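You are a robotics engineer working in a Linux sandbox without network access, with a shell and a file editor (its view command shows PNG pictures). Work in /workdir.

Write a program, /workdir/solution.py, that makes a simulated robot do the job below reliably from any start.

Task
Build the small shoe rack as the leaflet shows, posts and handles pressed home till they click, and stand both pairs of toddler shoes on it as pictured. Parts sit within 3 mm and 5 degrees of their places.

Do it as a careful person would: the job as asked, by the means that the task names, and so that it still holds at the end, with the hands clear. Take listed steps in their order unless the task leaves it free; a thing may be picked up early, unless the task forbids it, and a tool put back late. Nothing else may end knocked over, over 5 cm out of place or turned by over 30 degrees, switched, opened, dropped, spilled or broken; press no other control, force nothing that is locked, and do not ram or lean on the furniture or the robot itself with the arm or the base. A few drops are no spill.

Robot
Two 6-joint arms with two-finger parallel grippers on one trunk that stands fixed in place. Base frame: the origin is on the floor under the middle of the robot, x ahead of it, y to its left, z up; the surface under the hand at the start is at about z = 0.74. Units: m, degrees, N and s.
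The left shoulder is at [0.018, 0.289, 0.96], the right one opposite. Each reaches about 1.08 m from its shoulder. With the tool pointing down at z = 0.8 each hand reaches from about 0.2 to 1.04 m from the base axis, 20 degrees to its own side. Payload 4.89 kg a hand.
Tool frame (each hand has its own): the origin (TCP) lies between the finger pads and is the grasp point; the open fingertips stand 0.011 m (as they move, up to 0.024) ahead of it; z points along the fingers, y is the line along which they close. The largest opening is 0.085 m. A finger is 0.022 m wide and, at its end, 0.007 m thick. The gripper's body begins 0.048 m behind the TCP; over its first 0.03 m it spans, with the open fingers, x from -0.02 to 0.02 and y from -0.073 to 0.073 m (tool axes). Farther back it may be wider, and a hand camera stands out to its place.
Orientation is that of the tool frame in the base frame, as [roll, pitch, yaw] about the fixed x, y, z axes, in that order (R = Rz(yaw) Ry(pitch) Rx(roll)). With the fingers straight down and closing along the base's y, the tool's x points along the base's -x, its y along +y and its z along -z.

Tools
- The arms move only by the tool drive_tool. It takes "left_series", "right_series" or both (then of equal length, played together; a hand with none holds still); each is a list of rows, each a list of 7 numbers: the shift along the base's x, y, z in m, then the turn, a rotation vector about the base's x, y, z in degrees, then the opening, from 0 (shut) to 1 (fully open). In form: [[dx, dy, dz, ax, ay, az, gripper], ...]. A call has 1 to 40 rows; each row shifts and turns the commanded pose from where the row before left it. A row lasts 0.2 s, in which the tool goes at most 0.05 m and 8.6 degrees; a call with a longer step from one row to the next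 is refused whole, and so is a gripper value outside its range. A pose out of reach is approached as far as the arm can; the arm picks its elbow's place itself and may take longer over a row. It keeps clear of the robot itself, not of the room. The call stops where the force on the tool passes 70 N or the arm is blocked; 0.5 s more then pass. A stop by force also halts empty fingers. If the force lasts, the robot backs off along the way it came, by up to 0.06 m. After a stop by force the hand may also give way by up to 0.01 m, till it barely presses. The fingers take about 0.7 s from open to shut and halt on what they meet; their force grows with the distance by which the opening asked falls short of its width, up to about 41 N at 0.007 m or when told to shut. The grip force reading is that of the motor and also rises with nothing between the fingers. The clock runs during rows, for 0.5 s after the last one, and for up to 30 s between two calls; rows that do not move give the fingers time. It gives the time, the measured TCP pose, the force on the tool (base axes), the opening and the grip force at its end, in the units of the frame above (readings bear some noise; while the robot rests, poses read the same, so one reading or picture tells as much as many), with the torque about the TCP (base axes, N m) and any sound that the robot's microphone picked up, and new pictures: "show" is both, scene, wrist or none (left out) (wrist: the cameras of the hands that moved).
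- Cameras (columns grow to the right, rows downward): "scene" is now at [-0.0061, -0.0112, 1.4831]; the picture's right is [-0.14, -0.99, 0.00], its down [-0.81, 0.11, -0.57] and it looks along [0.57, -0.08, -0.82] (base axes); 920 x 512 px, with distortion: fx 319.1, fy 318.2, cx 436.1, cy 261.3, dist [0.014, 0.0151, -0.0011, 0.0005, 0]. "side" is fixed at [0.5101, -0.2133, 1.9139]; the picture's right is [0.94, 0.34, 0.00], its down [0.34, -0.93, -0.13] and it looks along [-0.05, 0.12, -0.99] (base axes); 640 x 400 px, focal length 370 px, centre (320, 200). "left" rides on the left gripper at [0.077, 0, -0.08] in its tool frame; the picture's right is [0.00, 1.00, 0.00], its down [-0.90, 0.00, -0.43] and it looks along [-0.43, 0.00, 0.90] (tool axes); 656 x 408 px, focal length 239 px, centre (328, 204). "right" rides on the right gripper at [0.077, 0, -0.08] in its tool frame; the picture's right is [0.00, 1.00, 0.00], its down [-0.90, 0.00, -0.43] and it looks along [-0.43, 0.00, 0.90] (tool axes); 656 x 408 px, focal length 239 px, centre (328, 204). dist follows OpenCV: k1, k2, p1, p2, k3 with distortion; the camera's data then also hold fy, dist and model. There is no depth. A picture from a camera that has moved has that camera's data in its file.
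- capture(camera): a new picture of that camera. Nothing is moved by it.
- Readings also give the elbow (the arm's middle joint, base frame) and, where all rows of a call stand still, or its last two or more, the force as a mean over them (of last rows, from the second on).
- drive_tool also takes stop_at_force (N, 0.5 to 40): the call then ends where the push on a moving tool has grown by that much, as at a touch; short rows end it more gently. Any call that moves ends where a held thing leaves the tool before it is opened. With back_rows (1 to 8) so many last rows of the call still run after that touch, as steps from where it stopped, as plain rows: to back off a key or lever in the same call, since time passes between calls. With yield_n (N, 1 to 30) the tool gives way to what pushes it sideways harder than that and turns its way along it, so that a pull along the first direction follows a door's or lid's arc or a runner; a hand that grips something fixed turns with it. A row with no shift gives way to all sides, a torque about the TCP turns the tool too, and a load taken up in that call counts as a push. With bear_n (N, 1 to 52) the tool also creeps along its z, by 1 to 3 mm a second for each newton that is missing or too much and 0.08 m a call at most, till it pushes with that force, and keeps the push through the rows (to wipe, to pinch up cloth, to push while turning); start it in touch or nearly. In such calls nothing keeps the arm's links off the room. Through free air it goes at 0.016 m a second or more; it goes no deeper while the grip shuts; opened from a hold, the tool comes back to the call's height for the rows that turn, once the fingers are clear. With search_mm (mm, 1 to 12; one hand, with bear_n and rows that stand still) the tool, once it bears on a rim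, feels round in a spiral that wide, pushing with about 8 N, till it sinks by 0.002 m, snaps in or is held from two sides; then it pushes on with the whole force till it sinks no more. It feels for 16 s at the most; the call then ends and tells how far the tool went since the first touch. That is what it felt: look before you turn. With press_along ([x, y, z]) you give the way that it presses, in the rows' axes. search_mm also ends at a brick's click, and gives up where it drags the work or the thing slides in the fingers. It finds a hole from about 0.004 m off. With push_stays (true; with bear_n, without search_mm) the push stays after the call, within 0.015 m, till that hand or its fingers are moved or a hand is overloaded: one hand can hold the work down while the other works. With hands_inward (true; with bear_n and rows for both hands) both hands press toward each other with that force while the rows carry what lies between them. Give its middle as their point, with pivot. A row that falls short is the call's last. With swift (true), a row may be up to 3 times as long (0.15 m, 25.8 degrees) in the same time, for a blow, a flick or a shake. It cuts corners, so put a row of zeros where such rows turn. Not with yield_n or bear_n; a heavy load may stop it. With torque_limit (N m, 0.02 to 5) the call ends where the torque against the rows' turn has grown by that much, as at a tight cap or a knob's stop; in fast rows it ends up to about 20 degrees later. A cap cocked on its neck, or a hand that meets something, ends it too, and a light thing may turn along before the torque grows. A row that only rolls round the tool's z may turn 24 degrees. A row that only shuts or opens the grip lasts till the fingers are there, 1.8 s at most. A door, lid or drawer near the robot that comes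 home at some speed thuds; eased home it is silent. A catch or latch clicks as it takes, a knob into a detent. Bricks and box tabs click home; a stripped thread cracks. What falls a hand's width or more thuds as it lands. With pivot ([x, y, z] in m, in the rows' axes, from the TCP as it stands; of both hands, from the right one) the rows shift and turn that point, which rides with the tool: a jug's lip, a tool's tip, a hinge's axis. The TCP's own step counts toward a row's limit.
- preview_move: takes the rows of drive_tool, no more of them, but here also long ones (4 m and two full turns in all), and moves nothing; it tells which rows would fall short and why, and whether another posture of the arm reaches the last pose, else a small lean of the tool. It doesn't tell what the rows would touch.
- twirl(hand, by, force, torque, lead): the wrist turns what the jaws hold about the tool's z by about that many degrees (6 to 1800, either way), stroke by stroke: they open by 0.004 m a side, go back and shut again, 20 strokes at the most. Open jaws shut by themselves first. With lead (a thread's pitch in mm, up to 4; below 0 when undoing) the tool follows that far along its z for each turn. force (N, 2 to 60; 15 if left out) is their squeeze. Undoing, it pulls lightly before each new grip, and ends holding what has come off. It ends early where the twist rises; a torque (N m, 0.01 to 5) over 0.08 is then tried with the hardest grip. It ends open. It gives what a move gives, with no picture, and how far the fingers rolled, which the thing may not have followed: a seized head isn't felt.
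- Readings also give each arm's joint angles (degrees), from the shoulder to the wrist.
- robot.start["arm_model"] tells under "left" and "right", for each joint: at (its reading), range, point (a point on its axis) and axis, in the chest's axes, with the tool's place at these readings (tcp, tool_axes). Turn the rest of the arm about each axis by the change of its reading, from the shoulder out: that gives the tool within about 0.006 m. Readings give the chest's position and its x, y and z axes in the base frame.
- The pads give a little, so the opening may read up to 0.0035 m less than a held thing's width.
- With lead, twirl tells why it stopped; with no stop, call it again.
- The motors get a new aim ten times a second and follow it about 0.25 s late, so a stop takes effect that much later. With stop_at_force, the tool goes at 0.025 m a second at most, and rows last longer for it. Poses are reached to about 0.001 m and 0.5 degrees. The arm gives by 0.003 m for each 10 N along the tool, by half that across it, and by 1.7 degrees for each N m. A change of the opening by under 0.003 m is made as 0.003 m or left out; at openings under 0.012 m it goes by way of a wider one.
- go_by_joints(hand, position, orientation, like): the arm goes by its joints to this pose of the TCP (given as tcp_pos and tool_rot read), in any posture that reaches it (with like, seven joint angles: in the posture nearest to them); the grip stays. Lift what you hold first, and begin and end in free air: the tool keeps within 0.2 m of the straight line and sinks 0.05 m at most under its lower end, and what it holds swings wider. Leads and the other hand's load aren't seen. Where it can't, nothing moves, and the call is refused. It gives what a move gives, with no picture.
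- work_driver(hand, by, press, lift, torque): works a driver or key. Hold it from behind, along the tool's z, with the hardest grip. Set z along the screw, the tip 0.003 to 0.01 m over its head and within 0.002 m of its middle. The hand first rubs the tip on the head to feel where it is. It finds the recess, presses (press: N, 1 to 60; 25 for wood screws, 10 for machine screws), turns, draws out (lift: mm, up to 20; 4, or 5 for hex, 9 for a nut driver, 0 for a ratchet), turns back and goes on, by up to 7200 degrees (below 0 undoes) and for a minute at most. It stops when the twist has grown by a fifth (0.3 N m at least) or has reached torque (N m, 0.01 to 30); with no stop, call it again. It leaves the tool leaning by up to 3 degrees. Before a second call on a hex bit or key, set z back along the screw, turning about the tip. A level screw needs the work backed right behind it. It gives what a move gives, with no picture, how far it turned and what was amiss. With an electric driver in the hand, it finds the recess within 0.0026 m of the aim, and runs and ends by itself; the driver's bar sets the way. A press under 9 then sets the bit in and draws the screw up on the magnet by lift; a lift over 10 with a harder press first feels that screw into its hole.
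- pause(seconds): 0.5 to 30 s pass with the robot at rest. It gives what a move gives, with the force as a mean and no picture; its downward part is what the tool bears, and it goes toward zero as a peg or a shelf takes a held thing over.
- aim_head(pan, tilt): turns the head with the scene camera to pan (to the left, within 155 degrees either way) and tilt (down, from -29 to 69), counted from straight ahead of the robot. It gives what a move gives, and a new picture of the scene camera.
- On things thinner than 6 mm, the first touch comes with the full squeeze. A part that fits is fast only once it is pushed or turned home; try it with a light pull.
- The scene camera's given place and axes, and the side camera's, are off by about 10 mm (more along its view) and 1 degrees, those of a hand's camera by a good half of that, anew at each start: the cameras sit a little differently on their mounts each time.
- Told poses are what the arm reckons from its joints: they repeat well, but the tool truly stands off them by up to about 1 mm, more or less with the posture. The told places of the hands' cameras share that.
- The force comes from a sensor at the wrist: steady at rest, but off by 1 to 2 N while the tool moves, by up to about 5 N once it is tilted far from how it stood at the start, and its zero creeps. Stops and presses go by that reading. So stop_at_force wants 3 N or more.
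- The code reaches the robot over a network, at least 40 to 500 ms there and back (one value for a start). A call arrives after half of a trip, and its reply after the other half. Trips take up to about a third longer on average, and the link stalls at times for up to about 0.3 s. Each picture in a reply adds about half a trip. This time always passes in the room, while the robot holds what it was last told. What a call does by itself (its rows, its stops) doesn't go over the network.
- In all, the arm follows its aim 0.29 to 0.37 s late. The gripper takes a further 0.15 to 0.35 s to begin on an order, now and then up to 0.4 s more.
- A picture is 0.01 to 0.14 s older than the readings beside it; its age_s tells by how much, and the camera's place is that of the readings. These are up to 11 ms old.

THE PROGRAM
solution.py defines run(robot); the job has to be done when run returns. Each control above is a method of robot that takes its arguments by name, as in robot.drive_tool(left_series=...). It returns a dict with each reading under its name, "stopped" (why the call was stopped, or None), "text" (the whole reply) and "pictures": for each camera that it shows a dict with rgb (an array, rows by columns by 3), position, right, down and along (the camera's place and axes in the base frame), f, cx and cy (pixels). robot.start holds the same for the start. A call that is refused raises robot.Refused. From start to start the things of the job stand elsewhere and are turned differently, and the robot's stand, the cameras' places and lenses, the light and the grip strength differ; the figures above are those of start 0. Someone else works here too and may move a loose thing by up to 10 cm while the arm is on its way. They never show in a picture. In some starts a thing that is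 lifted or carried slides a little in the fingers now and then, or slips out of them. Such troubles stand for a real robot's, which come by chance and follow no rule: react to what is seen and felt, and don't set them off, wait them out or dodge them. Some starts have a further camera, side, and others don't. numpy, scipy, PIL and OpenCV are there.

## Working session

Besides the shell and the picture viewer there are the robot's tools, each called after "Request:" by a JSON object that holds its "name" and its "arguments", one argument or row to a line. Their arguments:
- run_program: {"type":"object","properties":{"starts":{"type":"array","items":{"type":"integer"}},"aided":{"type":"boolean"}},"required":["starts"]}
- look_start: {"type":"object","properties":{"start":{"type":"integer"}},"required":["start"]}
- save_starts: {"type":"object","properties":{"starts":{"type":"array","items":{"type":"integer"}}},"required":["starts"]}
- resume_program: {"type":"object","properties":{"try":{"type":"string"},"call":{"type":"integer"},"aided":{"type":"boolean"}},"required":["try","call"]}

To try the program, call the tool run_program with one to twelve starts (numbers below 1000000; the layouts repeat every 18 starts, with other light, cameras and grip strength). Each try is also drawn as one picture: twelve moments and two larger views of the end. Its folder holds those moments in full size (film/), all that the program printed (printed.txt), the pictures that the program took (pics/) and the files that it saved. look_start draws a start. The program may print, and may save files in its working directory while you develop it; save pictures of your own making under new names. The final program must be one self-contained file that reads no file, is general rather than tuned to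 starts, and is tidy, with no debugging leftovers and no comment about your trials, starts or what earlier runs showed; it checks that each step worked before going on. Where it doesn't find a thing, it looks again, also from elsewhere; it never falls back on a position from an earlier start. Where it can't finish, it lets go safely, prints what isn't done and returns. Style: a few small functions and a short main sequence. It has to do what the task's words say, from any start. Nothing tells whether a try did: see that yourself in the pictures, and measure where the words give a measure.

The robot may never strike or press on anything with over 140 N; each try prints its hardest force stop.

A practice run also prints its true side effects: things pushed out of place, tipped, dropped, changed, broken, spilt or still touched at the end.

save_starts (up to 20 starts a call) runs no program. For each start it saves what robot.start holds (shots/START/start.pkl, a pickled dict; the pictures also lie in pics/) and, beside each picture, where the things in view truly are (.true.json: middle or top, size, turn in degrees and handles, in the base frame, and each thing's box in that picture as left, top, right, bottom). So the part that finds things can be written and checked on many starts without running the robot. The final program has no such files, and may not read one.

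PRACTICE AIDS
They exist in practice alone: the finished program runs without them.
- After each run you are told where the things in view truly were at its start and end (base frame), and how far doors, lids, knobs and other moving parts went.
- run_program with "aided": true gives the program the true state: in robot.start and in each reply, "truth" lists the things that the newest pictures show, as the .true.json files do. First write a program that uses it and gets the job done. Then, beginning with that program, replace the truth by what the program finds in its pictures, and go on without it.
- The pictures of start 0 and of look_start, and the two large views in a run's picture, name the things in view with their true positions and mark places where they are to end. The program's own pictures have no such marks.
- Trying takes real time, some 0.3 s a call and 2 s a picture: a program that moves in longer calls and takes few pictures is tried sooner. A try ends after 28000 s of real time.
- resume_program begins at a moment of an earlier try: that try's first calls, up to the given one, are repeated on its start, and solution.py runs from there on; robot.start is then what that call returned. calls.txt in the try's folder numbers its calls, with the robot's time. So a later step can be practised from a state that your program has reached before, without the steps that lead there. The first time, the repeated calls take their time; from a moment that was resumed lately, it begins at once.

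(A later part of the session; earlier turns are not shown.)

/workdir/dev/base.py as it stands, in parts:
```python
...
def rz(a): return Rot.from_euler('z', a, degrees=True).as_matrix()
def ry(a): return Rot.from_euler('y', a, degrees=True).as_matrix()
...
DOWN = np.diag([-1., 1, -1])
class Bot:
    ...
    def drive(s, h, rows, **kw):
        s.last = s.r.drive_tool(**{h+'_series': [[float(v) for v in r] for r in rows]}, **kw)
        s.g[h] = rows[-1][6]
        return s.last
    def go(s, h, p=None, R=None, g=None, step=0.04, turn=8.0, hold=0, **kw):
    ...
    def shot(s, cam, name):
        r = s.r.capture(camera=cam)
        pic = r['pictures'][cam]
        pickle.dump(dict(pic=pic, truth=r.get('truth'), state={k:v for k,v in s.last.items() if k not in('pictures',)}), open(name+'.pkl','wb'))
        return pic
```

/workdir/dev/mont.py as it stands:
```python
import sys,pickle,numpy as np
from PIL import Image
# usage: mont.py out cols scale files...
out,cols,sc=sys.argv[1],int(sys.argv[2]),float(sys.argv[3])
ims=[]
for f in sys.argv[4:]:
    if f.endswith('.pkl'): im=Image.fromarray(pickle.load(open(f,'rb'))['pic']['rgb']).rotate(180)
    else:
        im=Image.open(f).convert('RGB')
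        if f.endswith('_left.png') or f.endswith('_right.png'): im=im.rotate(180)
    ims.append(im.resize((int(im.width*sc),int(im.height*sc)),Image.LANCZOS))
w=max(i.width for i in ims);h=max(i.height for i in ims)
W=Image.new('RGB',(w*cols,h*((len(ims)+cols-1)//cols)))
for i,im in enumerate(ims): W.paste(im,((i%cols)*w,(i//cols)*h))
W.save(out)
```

View /workdir/v/a.png

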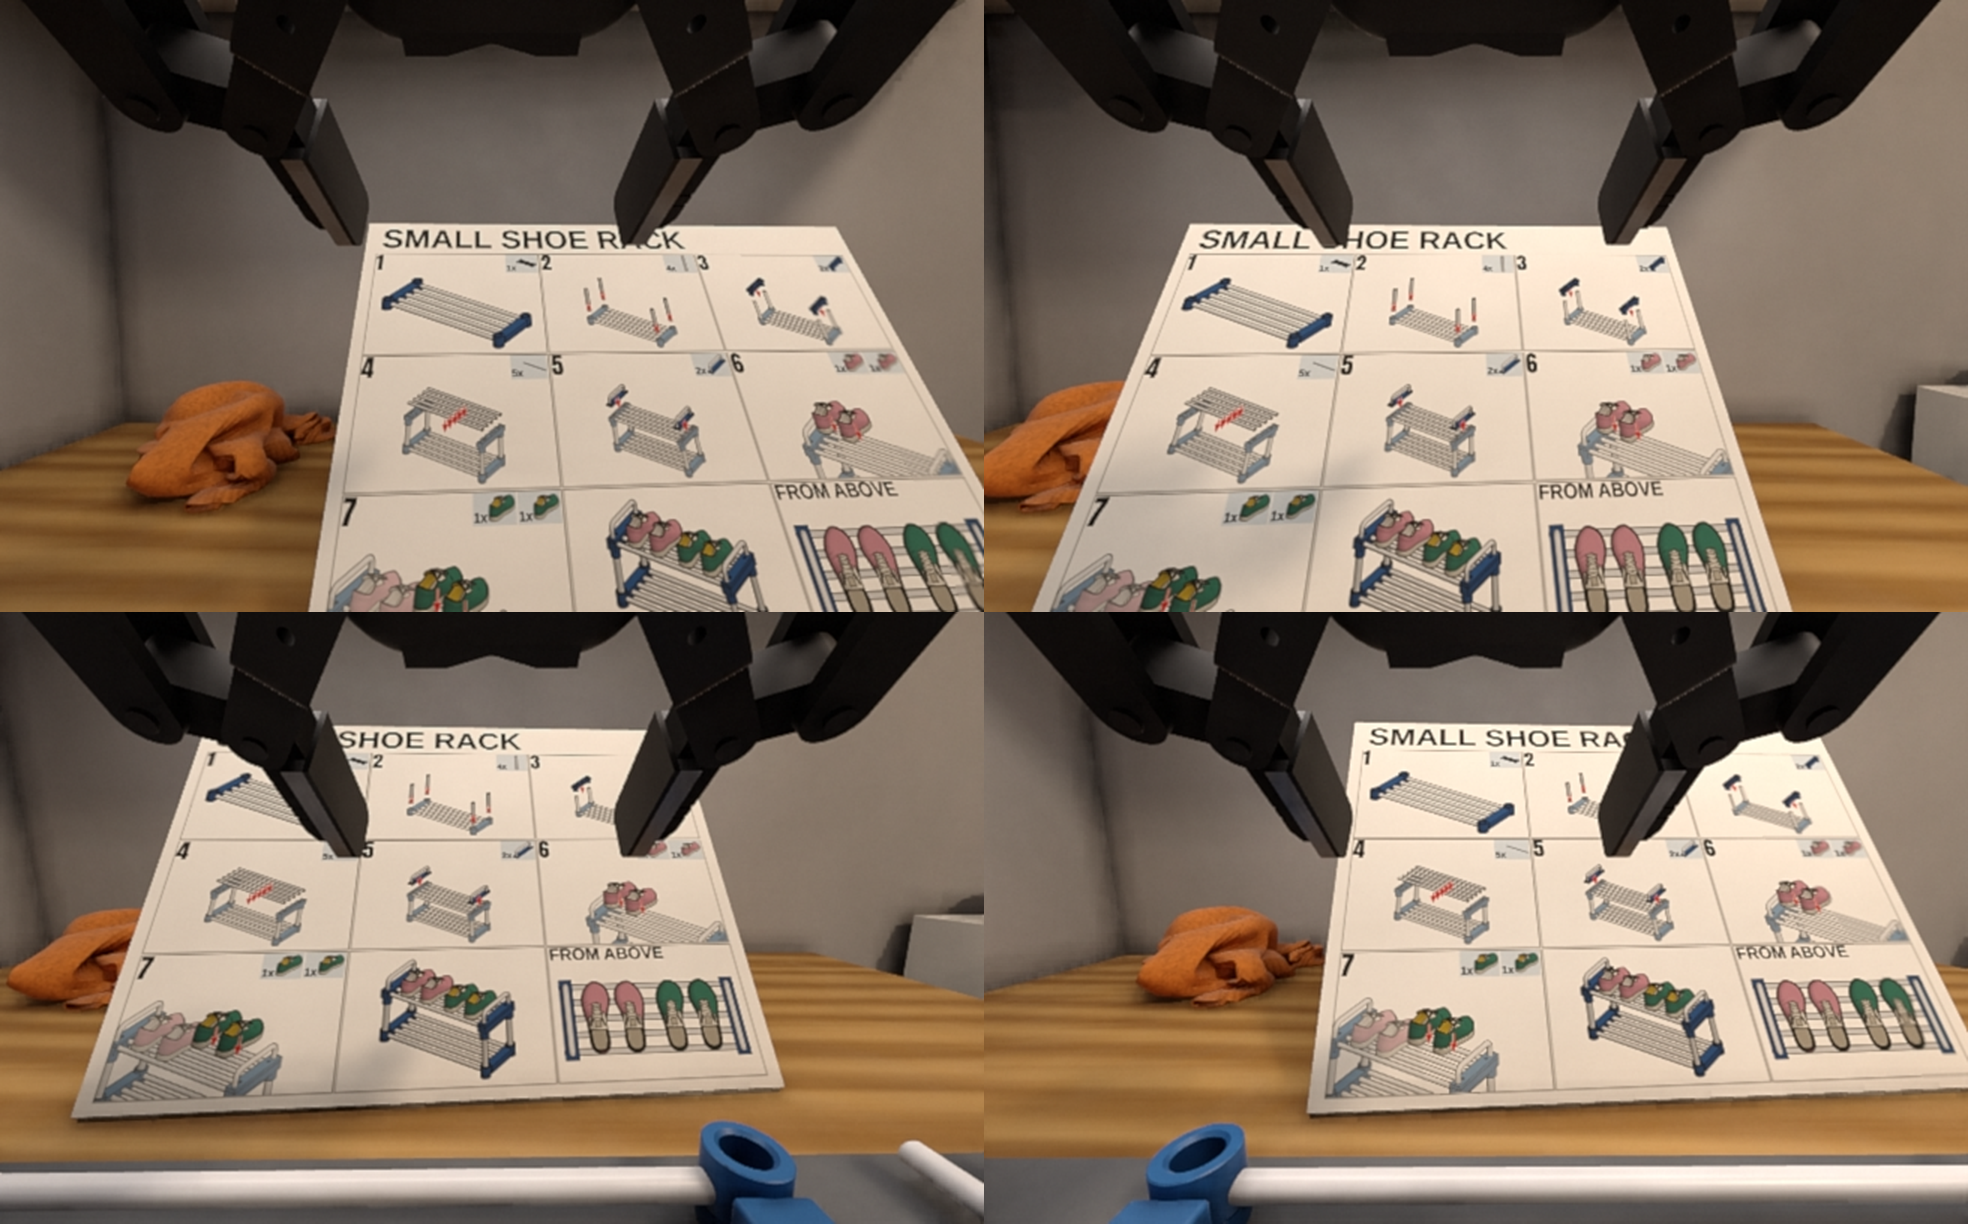

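View /workdir/v/b.png

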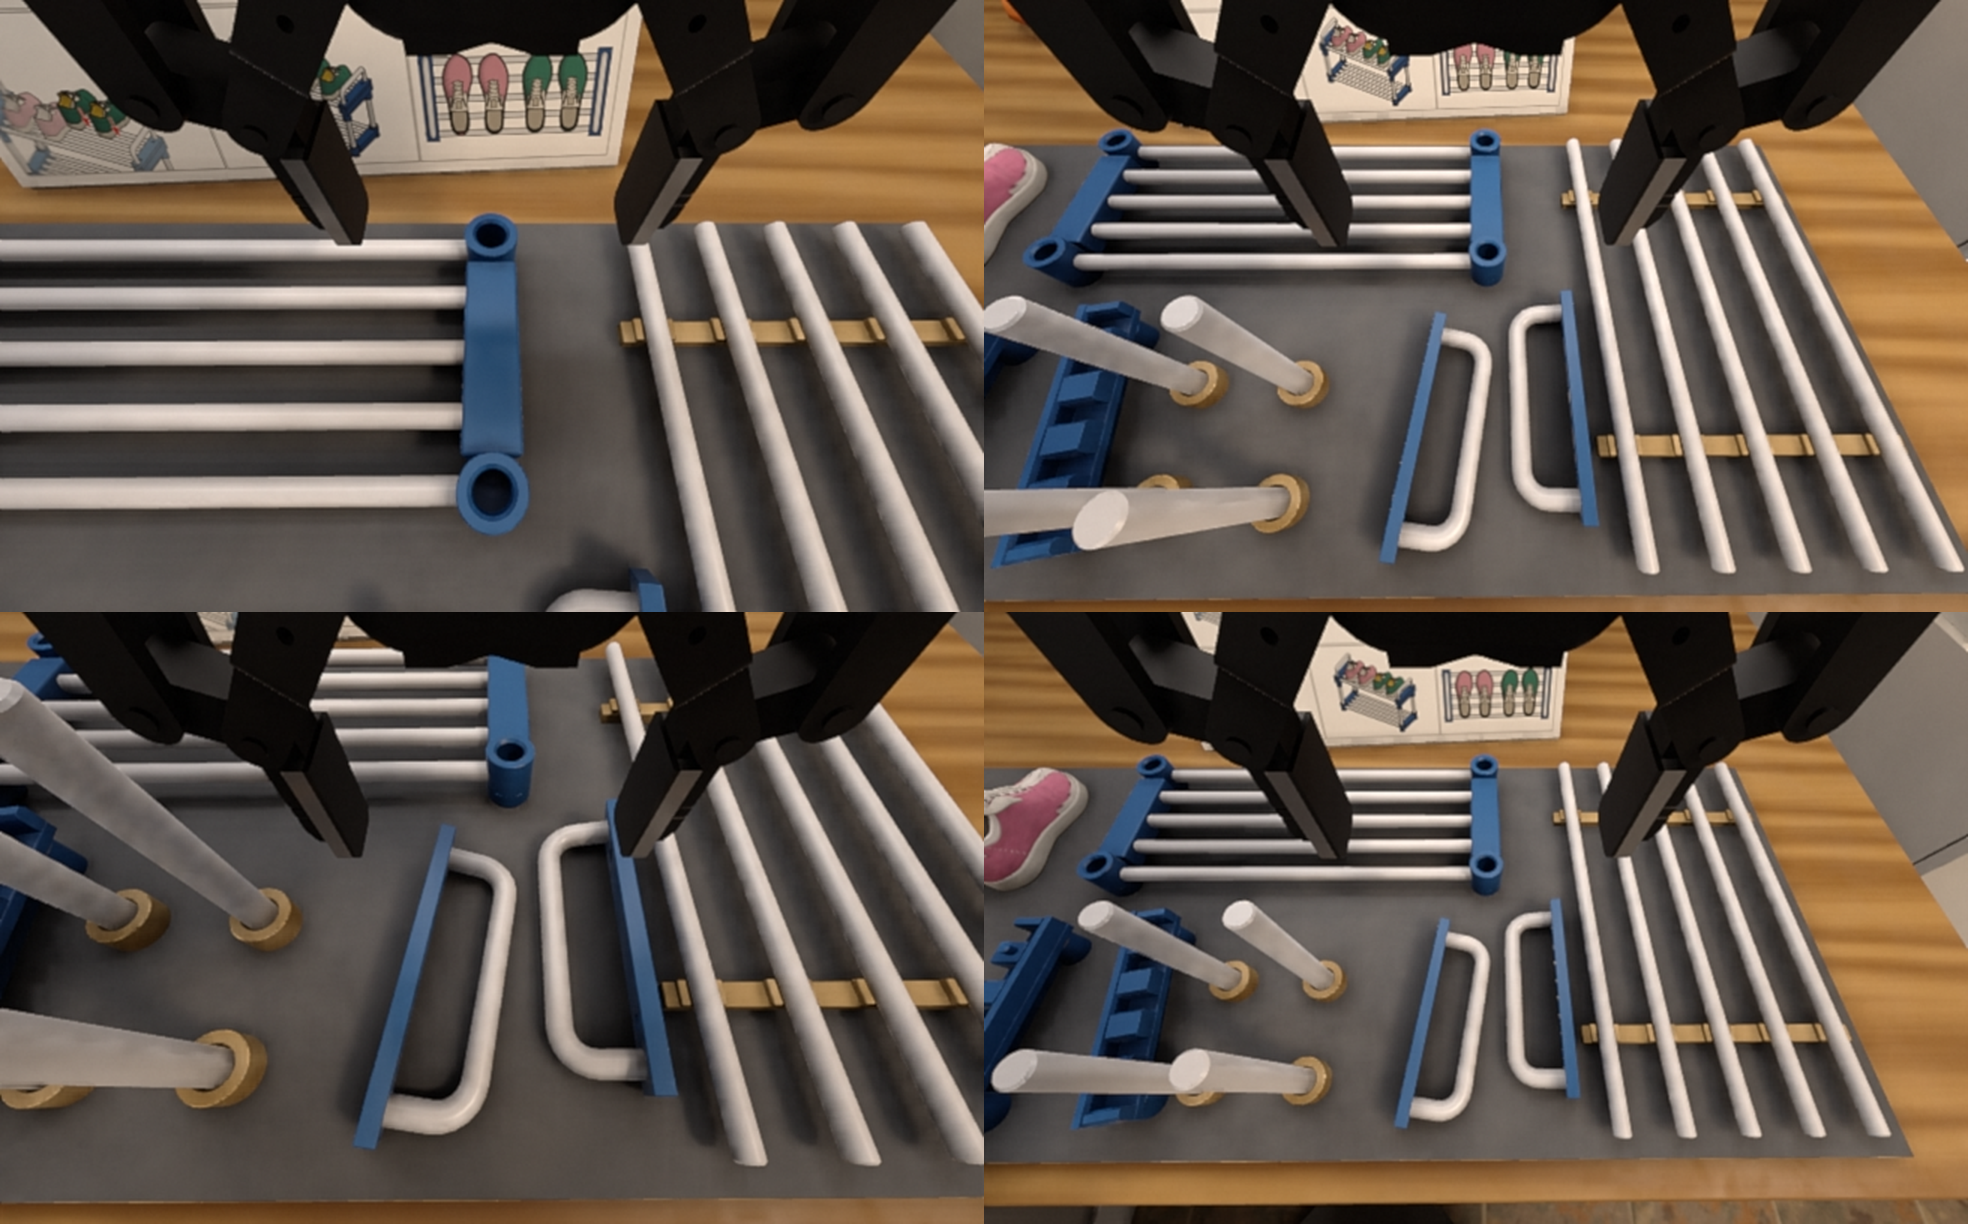

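View /workdir/v/c.png

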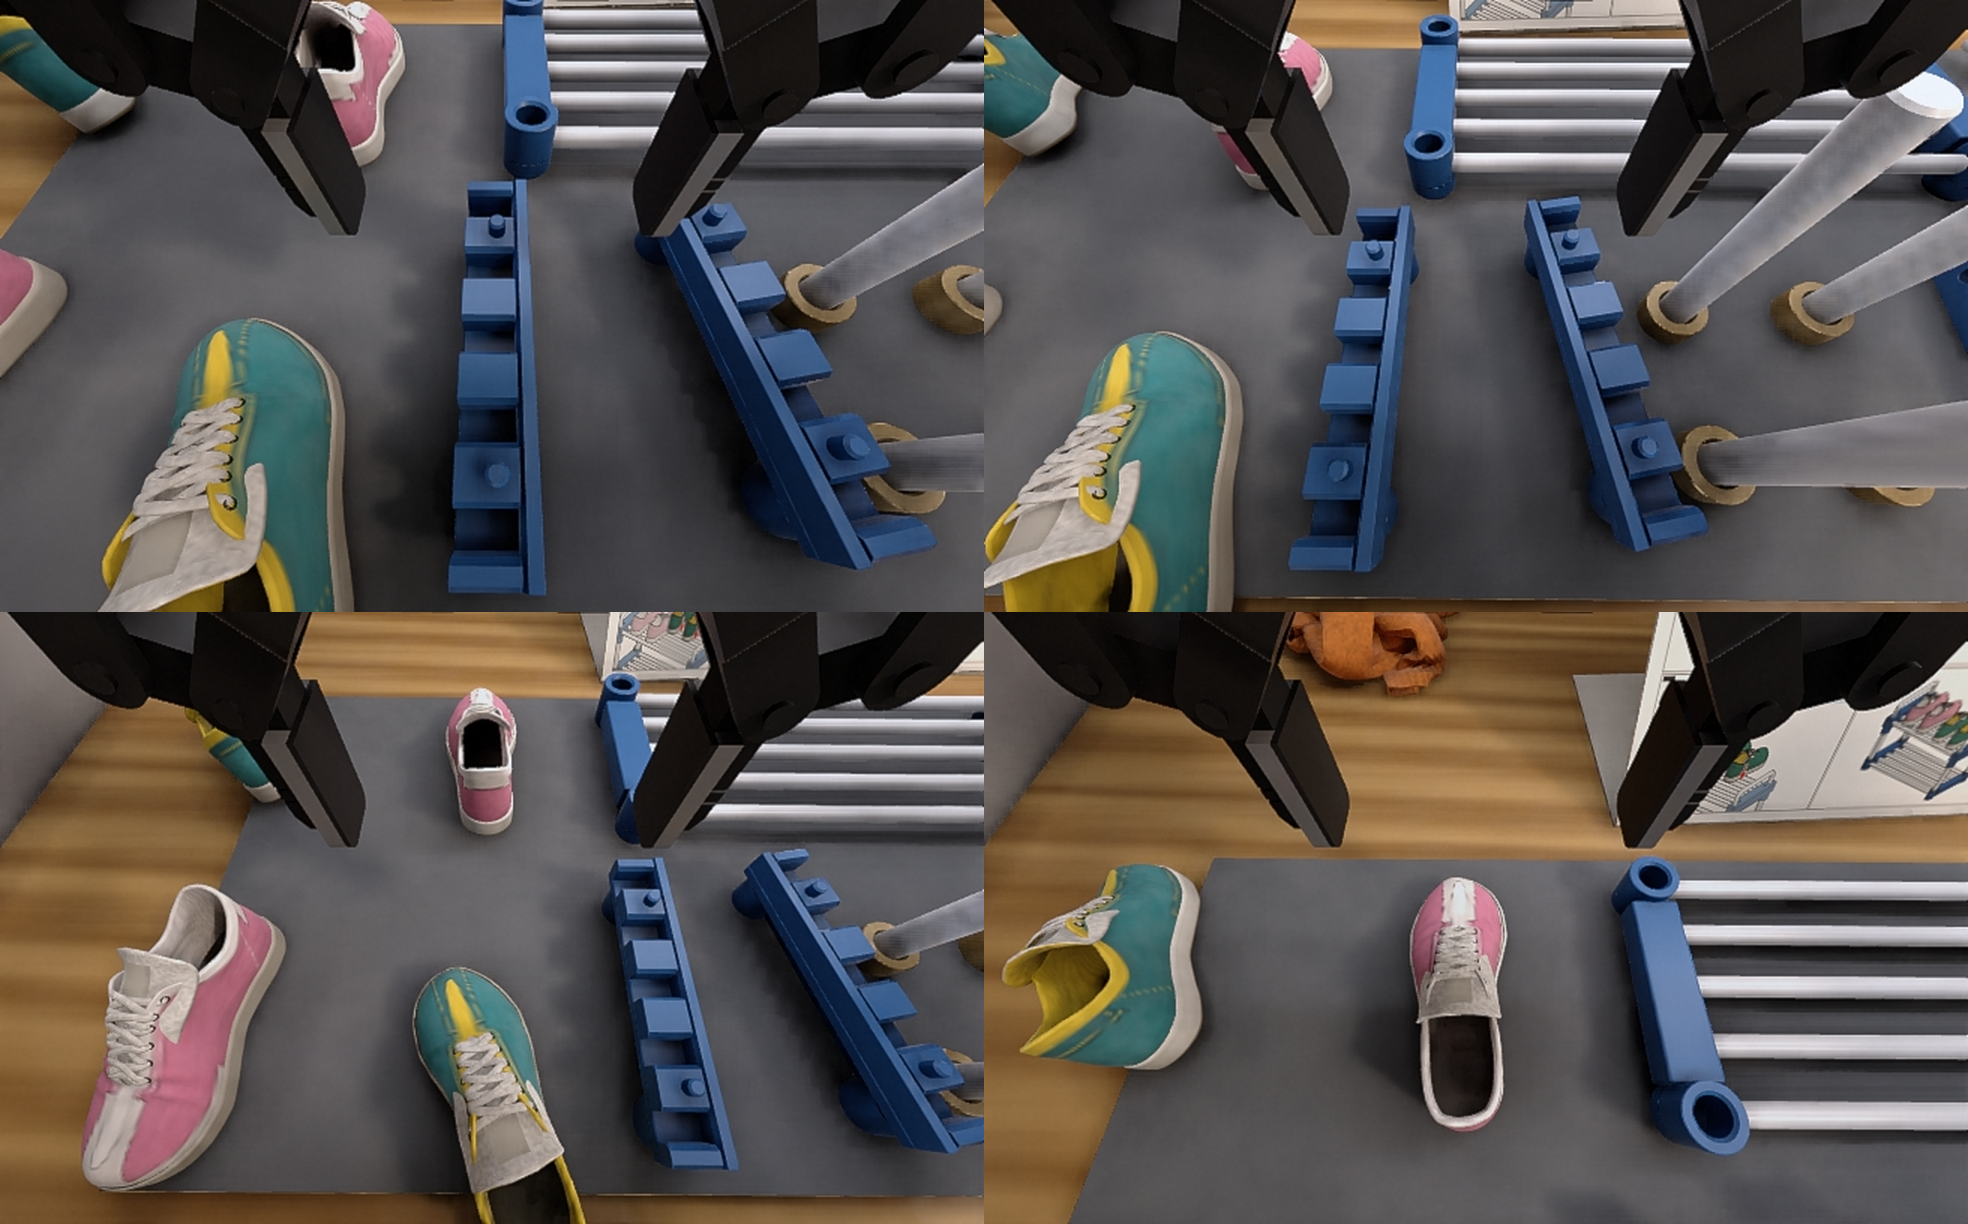

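View /workdir/runs/003_start0/film.png

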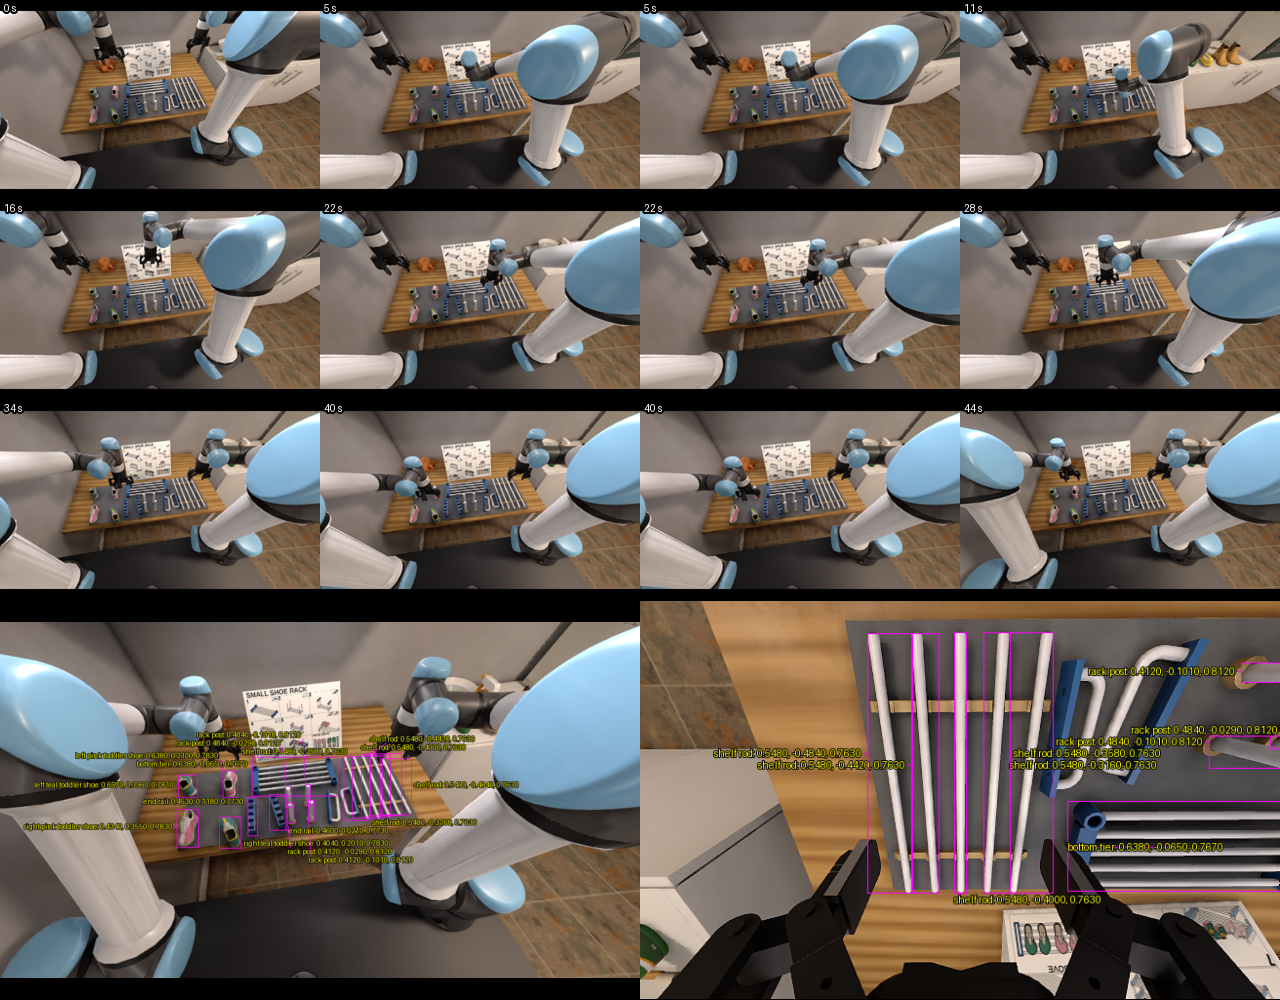

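```bash
cd /workdir; ls runs/003_start0/film; cat runs/003_start0/pics/038_left.json; echo; cat runs/003_start0/pics/034_left.json; python3 -c "
import pickle
for n in ['l0','l1','l2','r2']:
    d=pickle.load(open(f'runs/003_start0/{n}.pkl','rb')); print({k:v for k,v in d['pic'].items() if k!='rgb'}); print([t['name'] for t in d['truth']])
"
```

```text
00_0s.png
01_5s.png
02_5s.png
03_11s.png
04_16s.png
05_22s.png
06_22s.png
07_28s.png
08_34s.png
09_40s.png
10_40s.png
11_44s.png
{"position": [0.4027, 0.07, 0.9308], "right": [0.0014, 1.0, 0.0003], "down": [0.9028, -0.0014, 0.4301], "along": [0.4301, -0.0003, -0.9028], "f": 239.2, "cx": 328.0, "cy": 204.0, "age_s": 0.073}
{"position": [0.4235, 0.1006, 1.0313], "right": [0.0015, 1.0, 0.0001], "down": [0.9027, -0.0013, 0.4303], "along": [0.4303, -0.0006, -0.9027], "f": 239.2, "cx": 328.0, "cy": 204.0, "age_s": 0.083}{'position': array([0.4235, 0.1006, 1.0313]), 'right': array([1.5e-03, 1.0e+00, 1.0e-04]), 'down': array([ 0.9027, -0.0013,  0.4303]), 'along': array([ 4.303e-01, -6.000e-04, -9.027e-01]), 'f': 239.2, 'cx': 328.0, 'cy': 204.0, 'age_s': 0.083}
['bottom tier', 'end rail', 'end rail', 'shelf rod', 'shelf rod', 'shelf rod', 'shelf rod', 'shelf rod', 'left pink toddler shoe', 'right pink toddler shoe', 'left teal toddler shoe', 'right teal toddler shoe', 'rack post', 'rack post', 'rack post', 'rack post']
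{'position': array([0.404 , 0.1177, 0.9119]), 'right': array([ 1.4e-03,  1.0e+00, -4.0e-04]), 'down': array([ 0.9026, -0.001 ,  0.4307]), 'along': array([ 0.4307, -0.001 , -0.9026]), 'f': 239.2, 'cx': 328.0, 'cy': 204.0, 'age_s': 0.083}
['bottom tier', 'end rail', 'end rail', 'shelf rod', 'shelf rod', 'shelf rod', 'shelf rod', 'shelf rod', 'left pink toddler shoe', 'right pink toddler shoe', 'left teal toddler shoe', 'right teal toddler shoe', 'rack post', 'rack post', 'rack post', 'rack post']
{'position': array([0.4027, 0.07  , 0.9308]), 'right': array([1.4e-03, 1.0e+00, 3.0e-04]), 'down': array([ 0.9028, -0.0014,  0.4301]), 'along': array([ 4.301e-01, -3.000e-04, -9.028e-01]), 'f': 239.2, 'cx': 328.0, 'cy': 204.0, 'age_s': 0.073}
['bottom tier', 'end rail', 'end rail', 'shelf rod', 'shelf rod', 'shelf rod', 'shelf rod', 'shelf rod', 'left pink toddler shoe', 'right pink toddler shoe', 'left teal toddler shoe', 'right teal toddler shoe', 'rack post', 'rack post', 'rack post', 'rack post']
{'position': array([ 0.4234, -0.2199,  1.0004]), 'right': array([ 0.0022,  1.    , -0.0041]), 'down': array([ 9.019e-01, -2.000e-04,  4.320e-01]), 'along': array([ 0.432 , -0.0046, -0.9019]), 'f': 239.2, 'cx': 328.0, 'cy': 204.0, 'age_s': 0.104}
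['bottom tier', 'end rail', 'end rail', 'shelf rod', 'shelf rod', 'shelf rod', 'shelf rod', 'shelf rod', 'left pink toddler shoe', 'right pink toddler shoe', 'left teal toddler shoe', 'right teal toddler shoe', 'rack post', 'rack post', 'rack post', 'rack post']
```

```bash
cd /workdir; cat > dev/e2.py <<'EOF'
def cam_pose(target, dist, az, tilt, off=14):
    # camera looks at target from azimuth az (0: from the robot's side), tilt from vertical; target off-centre by off deg
    R = rz(az) @ ry(-(tilt + off - 25.5)) @ DOWN
    d = rz(az) @ np.array([np.sin(np.radians(tilt)), 0, -np.cos(np.radians(tilt))])
    c = np.array(target) - dist*d
    return c - R@np.array([0.077,0,-0.08]), R
def run(robot):
    b = Bot(robot)
    def pr(h,tag): 
        r=b.last; print(tag, r[h+'_tcp_pos'], r[h+'_tool_rot'], r[h+'_ft_force'], r[h+'_width'], r['time_s'], r['stopped'])
    b.go('left', [0.45,0.4,1.1], DOWN)
    b.go('right', [0.6,-0.2,1.0], DOWN); pr('right','a')
    for i in range(2):
        b.drive('right', [[0]*6+[1]]*3); pr('right','zero')
    for i in range(4):
        b.drive('right', [[0.0003,0,0,0,0,0,1]]); pr('right','0.3mm')
    for i in range(3):
        b.drive('right', [[0,0,0,0,0,0.2,1]]); pr('right','0.2deg')
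    b.last=robot.pause(seconds=1); pr('right','pause')
    b.drive('right', [[0.04,0,0,0,0,0,1]]*2); pr('right','+80')
    b.last=robot.pause(seconds=0.5); pr('right','pause')
    b.drive('right', [[-0.04,0,0,0,0,0,1]]*2); pr('right','-80')
    b.last=robot.pause(seconds=0.5); pr('right','pause')
    T=np.array([0.638,-0.065,0.78])
    k=0
    def view(h,name,*a,**kw):
        p,R=cam_pose(*a,**kw)
        b.go(h,p,R,hold=1); pr(h,name); b.shot(h,name)
    for i,(az,tilt,d) in enumerate([(0,5,0.25),(0,25,0.25),(45,10,0.28),(90,10,0.3),(150,10,0.28),(70,10,0.3),(0,10,0.35),(-60,10,0.28),(-120,10,0.3),(-40,30,0.3)]):
        view('right',f'cal_r{i}',T,d,az,tilt)
    b.go('right',[0.64,-0.2,1.0],DOWN)
    for i,(az,tilt,d) in enumerate([(0,0,0.16),(45,30,0.17),(90,30,0.17)]):
        view('right',f'sock{i}',[0.638,-0.231,0.78],d,az,tilt)
    b.go('right',[0.45,-0.25,1.0],rz(60)@DOWN)
    for i,(az,tilt,d) in enumerate([(90,35,0.18),(90,10,0.18),(45,25,0.18),(0,30,0.18),(0,0,0.18)]):
        view('right',f'han{i}',[0.44,-0.225,0.77],d,az,tilt)
    b.go('right',[0.6,-0.15,1.0],DOWN)
    b.go('right',[0.72,-0.15,0.92],ry(-50)@DOWN)
    for i,(p,pitch) in enumerate([([0.77,-0.165,0.865],-55),([0.775,-0.16,0.86],-45),([0.77,-0.06,0.865],-55),([0.77,0.05,0.865],-55),([0.80,-0.15,0.945],-55),([0.80,-0.05,0.945],-55)]):
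        r = b.go('right', p, ry(pitch)@DOWN, stop_at_force=5); pr('right','leaf')
        b.shot('right', f'leaf{i}')
    b.go('right',[0.6,-0.15,1.05],DOWN)
    b.go('right',[0.5,-0.45,1.1],DOWN)
    for i,(az,tilt,d) in enumerate([(0,5,0.25),(0,25,0.25),(60,10,0.28),(0,10,0.35),(-60,10,0.28),(-120,10,0.3),(-60,30,0.3)]):
        view('left',f'cal_l{i}',T,d,az,tilt)
    b.go('left',[0.45,0.1,1.0],rz(-60)@DOWN)
    for i,(az,tilt,d) in enumerate([(-90,40,0.17),(-90,15,0.16),(-45,25,0.16),(0,30,0.16),(0,0,0.15)]):
        view('left',f'rail{i}',[0.45,0.09,0.775],d,az,tilt)
    b.go('left',[0.45,0.1,1.0],rz(60)@DOWN)
    for i,(az,tilt,d) in enumerate([(90,25,0.22)]):
        view('left',f'railb{i}',[0.45,0.09,0.775],d,az,tilt)
EOF
cat dev/base.py dev/e2.py > solution.py
```

```text
(no output)
```

Request:
{"name": "run_program", "arguments": {
  "starts": [3],
  "aided": true
}}

```text
start 3: the program ran to its end; ended at 157 s after 98 calls; force stops 0; side effects: none; picture: runs/004_start3/film.png
truly, at the start (base frame, m): bottom tier middle [0.638, -0.065, 0.767], turned -90.0 degrees; end rail middle [0.453, 0.05, 0.773], turned -90.0 degrees; end rail middle [0.437, 0.118, 0.773], turned -113.0 degrees; shelf rod middle [0.548, -0.316, 0.763], turned 0.0 degrees; shelf rod middle [0.548, -0.358, 0.763], turned 0.0 degrees; shelf rod middle [0.548, -0.4, 0.763], turned 0.0 degrees; shelf rod middle [0.548, -0.442, 0.763], turned 0.0 degrees; shelf rod middle [0.548, -0.484, 0.763], turned 0.0 degrees; left pink toddler shoe middle [0.638, 0.21, 0.783], turned 4.0 degrees; right pink toddler shoe middle [0.416, 0.329, 0.783], turned 155.0 degrees; left teal toddler shoe middle [0.602, 0.413, 0.778], turned -20.0 degrees; right teal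 toddler shoe middle [0.416, 0.212, 0.783], turned -174.0 degrees; rack post middle [0.412, -0.029, 0.812], turned -90.0 degrees; rack post middle [0.484, -0.029, 0.812], turned -90.0 degrees; rack post middle [0.412, -0.101, 0.812], turned -90.0 degrees; rack post middle [0.484, -0.101, 0.812], turned -90.0 degrees
truly, at the end (base frame, m): bottom tier middle [0.638, -0.065, 0.767], turned -90.0 degrees; end rail middle [0.453, 0.05, 0.773], turned -90.0 degrees; end rail middle [0.437, 0.118, 0.773], turned -113.0 degrees; shelf rod middle [0.548, -0.316, 0.763], turned 0.0 degrees; shelf rod middle [0.548, -0.358, 0.763], turned 0.0 degrees; shelf rod middle [0.548, -0.4, 0.763], turned 0.0 degrees; shelf rod middle [0.548, -0.442, 0.763], turned 0.0 degrees; shelf rod middle [0.548, -0.484, 0.763], turned 0.0 degrees; left pink toddler shoe middle [0.638, 0.21, 0.783], turned 4.0 degrees; right pink toddler shoe middle [0.416, 0.329, 0.783], turned 155.0 degrees; left teal toddler shoe middle [0.602, 0.413, 0.778], turned -20.0 degrees; right teal toddler shoe middle [0.416, 0.212, 0.783], turned -174.0 degrees; rack post middle [0.412, -0.029, 0.812], turned -90.0 degrees; rack post middle [0.481, -0.019, 0.813], turned -86.0 degrees; rack post middle [0.412, -0.101, 0.812], turned -90.0 degrees; rack post middle [0.484, -0.101, 0.812], turned -90.0 degrees
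-0.5] 0.0852 46.8 None
cal_r9 [0.5984, -0.0315, 0.9886] [180.0, 18.5, 140.1] [-0.9, 0.6, 0.5] 0.0852 50.5 None
sock0 [0.6978, -0.2305, 0.8466] [-179.9, -11.4, -179.9] [-0.2, -0.5, -0.7] 0.0852 55.0 None
sock1 [0.6483, -0.2215, 0.8764] [180.0, 18.4, -134.8] [0.6, -0.2, -1.2] 0.0852 57.8 None
sock2 [0.6374, -0.2175, 0.8754] [-179.8, 18.5, -90.0] [-0.2, -1.2, -0.9] 0.0852 60.5 None
han0 [0.4398, -0.2249, 0.8756] [179.8, 23.0, -90.1] [0.2, -1.3, -0.1] 0.0852 64.9 None
han1 [0.44, -0.1815, 0.8652] [179.9, -1.4, -90.2] [0.2, -0.5, -0.1] 0.0852 67.1 None
han2 [0.4526, -0.213, 0.8731] [179.8, 13.6, -134.6] [0.0, 0.3, -0.3] 0.0852 69.7 None
han3 [0.4485, -0.2248, 0.875] [-179.9, 18.6, 179.6] [-0.5, 0.7, -1.2] 0.0852 72.3 None
han4 [0.4999, -0.2258, 0.856] [179.9, -11.6, -179.9] [-1.1, -0.3, 0.1] 0.0852 74.5 None
leaf [0.7696, -0.1648, 0.8649] [-179.8, 55.3, -179.6] [-1.1, 1.3, 0.3] 0.0852 82.9 None
leaf [0.7745, -0.1601, 0.8596] [-179.8, 45.1, 179.8] [-1.3, 1.8, -0.9] 0.0852 84.5 None
leaf [0.7706, -0.0601, 0.865] [-180.0, 54.7, -179.8] [-1.8, 1.5, -0.4] 0.0852 89.7 None
leaf [0.7706, 0.05, 0.8648] [179.2, 55.2, 179.5] [-1.2, 0.7, -0.4] 0.0852 95.4 None
leaf [0.7994, -0.1498, 0.9457] [-179.6, 55.2, -179.8] [-1.3, 1.4, -1.4] 0.0852 105.5 None
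leaf [0.8002, -0.0501, 0.945] [179.9, 54.7, 179.7] [-1.0, 1.3, -0.8] 0.0852 110.7 None
cal_l0 [0.6837, -0.0651, 0.9406] [180.0, -6.6, -179.9] [-0.1, 0.0, 0.1] 0.0852 119.9 None
cal_l1 [0.6265, -0.0644, 0.947] [-179.9, 13.5, 180.0] [0.1, 0.0, -1.1] 0.0852 121.9 None
cal_l2 [0.6513, -0.0425, 0.9736] [179.8, -1.2, -120.0] [-0.1, -0.2, -0.5] 0.0852 124.9 None
cal_l3 [0.6516, -0.064, 1.0418] [-180.0, -1.7, -180.0] [-0.5, 0.3, -0.7] 0.0852 127.9 None
cal_l4 [0.6514, -0.0887, 0.974] [-179.9, -1.6, 119.9] [0.2, -0.1, 0.1] 0.0852 130.9 None
cal_l5 [0.6263, -0.0841, 0.9929] [-180.0, -1.5, 59.9] [-0.4, 0.1, -0.7] 0.0852 133.9 None
cal_l6 [0.6116, -0.0201, 0.989] [-180.0, 18.8, 120.2] [-0.3, 0.0, -1.4] 0.0852 137.0 None
rail0 [0.4505, 0.093, 0.8719] [179.9, 28.3, 89.9] [-0.5, 1.1, -1.3] 0.0852 141.6 None
rail1 [0.4501, 0.0499, 0.8542] [-179.9, 3.5, 90.1] [-0.1, 0.6, -0.5] 0.0852 143.8 None
rail2 [0.4678, 0.0719, 0.86] [-179.6, 13.3, 135.0] [-1.1, -0.4, -0.8] 0.0852 146.5 None
rail3 [0.4688, 0.0896, 0.8625] [-180.0, 18.7, -179.9] [-1.1, -0.1, -1.0] 0.0852 149.1 None
rail4 [0.5089, 0.0897, 0.8315] [-179.9, -11.5, 179.8] [-0.3, 0.5, -0.4] 0.0852 151.4 None
railb0 [0.45, 0.0903, 0.9137] [-179.7, 13.4, -90.0] [0.2, -0.5, 1.0] 0.0852 156.4 None
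```

```bash
cd /workdir; head -18 runs/004_start3/printed.txt; D=runs/004_start3; python3 dev/mont.py v/a.png 2 1.5 $D/leaf[0,2,4,5].pkl; python3 dev/mont.py v/b.png 2 1.5 $D/han[0,1,3].pkl $D/sock2.pkl;  python3 dev/mont.py v/c.png 2 1.5 $D/rail[0,3,4].pkl $D/railb0.pkl
```

```text
a [0.5991, -0.1999, 1.0004] [-179.8, -0.1, -180.0] [-0.1, -1.0, -0.1] 0.0852 4.0 None
zero [0.5992, -0.2007, 1.0004] [-180.0, 0.0, 180.0] [-0.7, -0.7, -0.3] 0.0852 5.5 None
zero [0.5992, -0.2007, 1.0004] [-180.0, 0.0, 180.0] [-0.7, -1.3, -0.8] 0.0852 7.0 None
0.3mm [0.6002, -0.2007, 1.0005] [-180.0, 0.0, 180.0] [-0.3, -0.9, -0.3] 0.0852 8.1 None
0.3mm [0.6002, -0.2007, 1.0004] [-180.0, 0.0, 180.0] [-0.4, -1.2, -0.7] 0.0852 9.1 None
0.3mm [0.6002, -0.2007, 1.0004] [-180.0, 0.0, 180.0] [-0.2, -1.2, -0.2] 0.0852 10.2 None
0.3mm [0.6002, -0.2007, 1.0004] [-180.0, 0.0, 180.0] [0.0, -1.2, -0.5] 0.0852 11.3 None
0.2deg [0.6002, -0.2007, 1.0004] [-180.0, 0.0, 180.0] [-0.4, -1.0, -0.3] 0.0852 12.3 None
0.2deg [0.6013, -0.2009, 1.0003] [180.0, 0.0, -179.5] [0.0, 0.0, -0.2] 0.0852 13.4 None
0.2deg [0.6013, -0.2009, 1.0002] [180.0, 0.0, -179.5] [-0.1, -0.4, -0.3] 0.0852 14.5 None
pause [0.6013, -0.2009, 1.0002] [180.0, 0.0, -179.5] [0.1, -0.4, 0.1] 0.0852 16.3 None
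+80 [0.6811, -0.2003, 0.9994] [180.0, -0.2, -179.4] [-0.1, -1.0, 0.0] 0.0852 17.7 None
pause [0.6808, -0.2003, 0.9998] [180.0, 0.0, -179.4] [0.0, -0.3, 0.2] 0.0852 18.9 None
-80 [0.6002, -0.2003, 1.0] [180.0, 0.1, -179.5] [-0.2, -0.4, -0.6] 0.0852 20.2 None
pause [0.6007, -0.2003, 1.0001] [180.0, 0.0, -179.5] [0.4, -0.4, -0.8] 0.0852 21.4 None
cal_r0 [0.6839, -0.0649, 0.9407] [179.9, -6.5, -179.9] [-0.6, -0.9, -0.4] 0.0852 23.5 None
cal_r1 [0.6263, -0.0651, 0.9463] [-179.8, 13.5, -179.9] [0.1, -0.2, -0.4] 0.0852 25.6 None
cal_r2 [0.6555, -0.0465, 0.9743] [179.9, -1.6, -135.3] [-0.3, 0.4, -1.3] 0.0852 28.2 None
```

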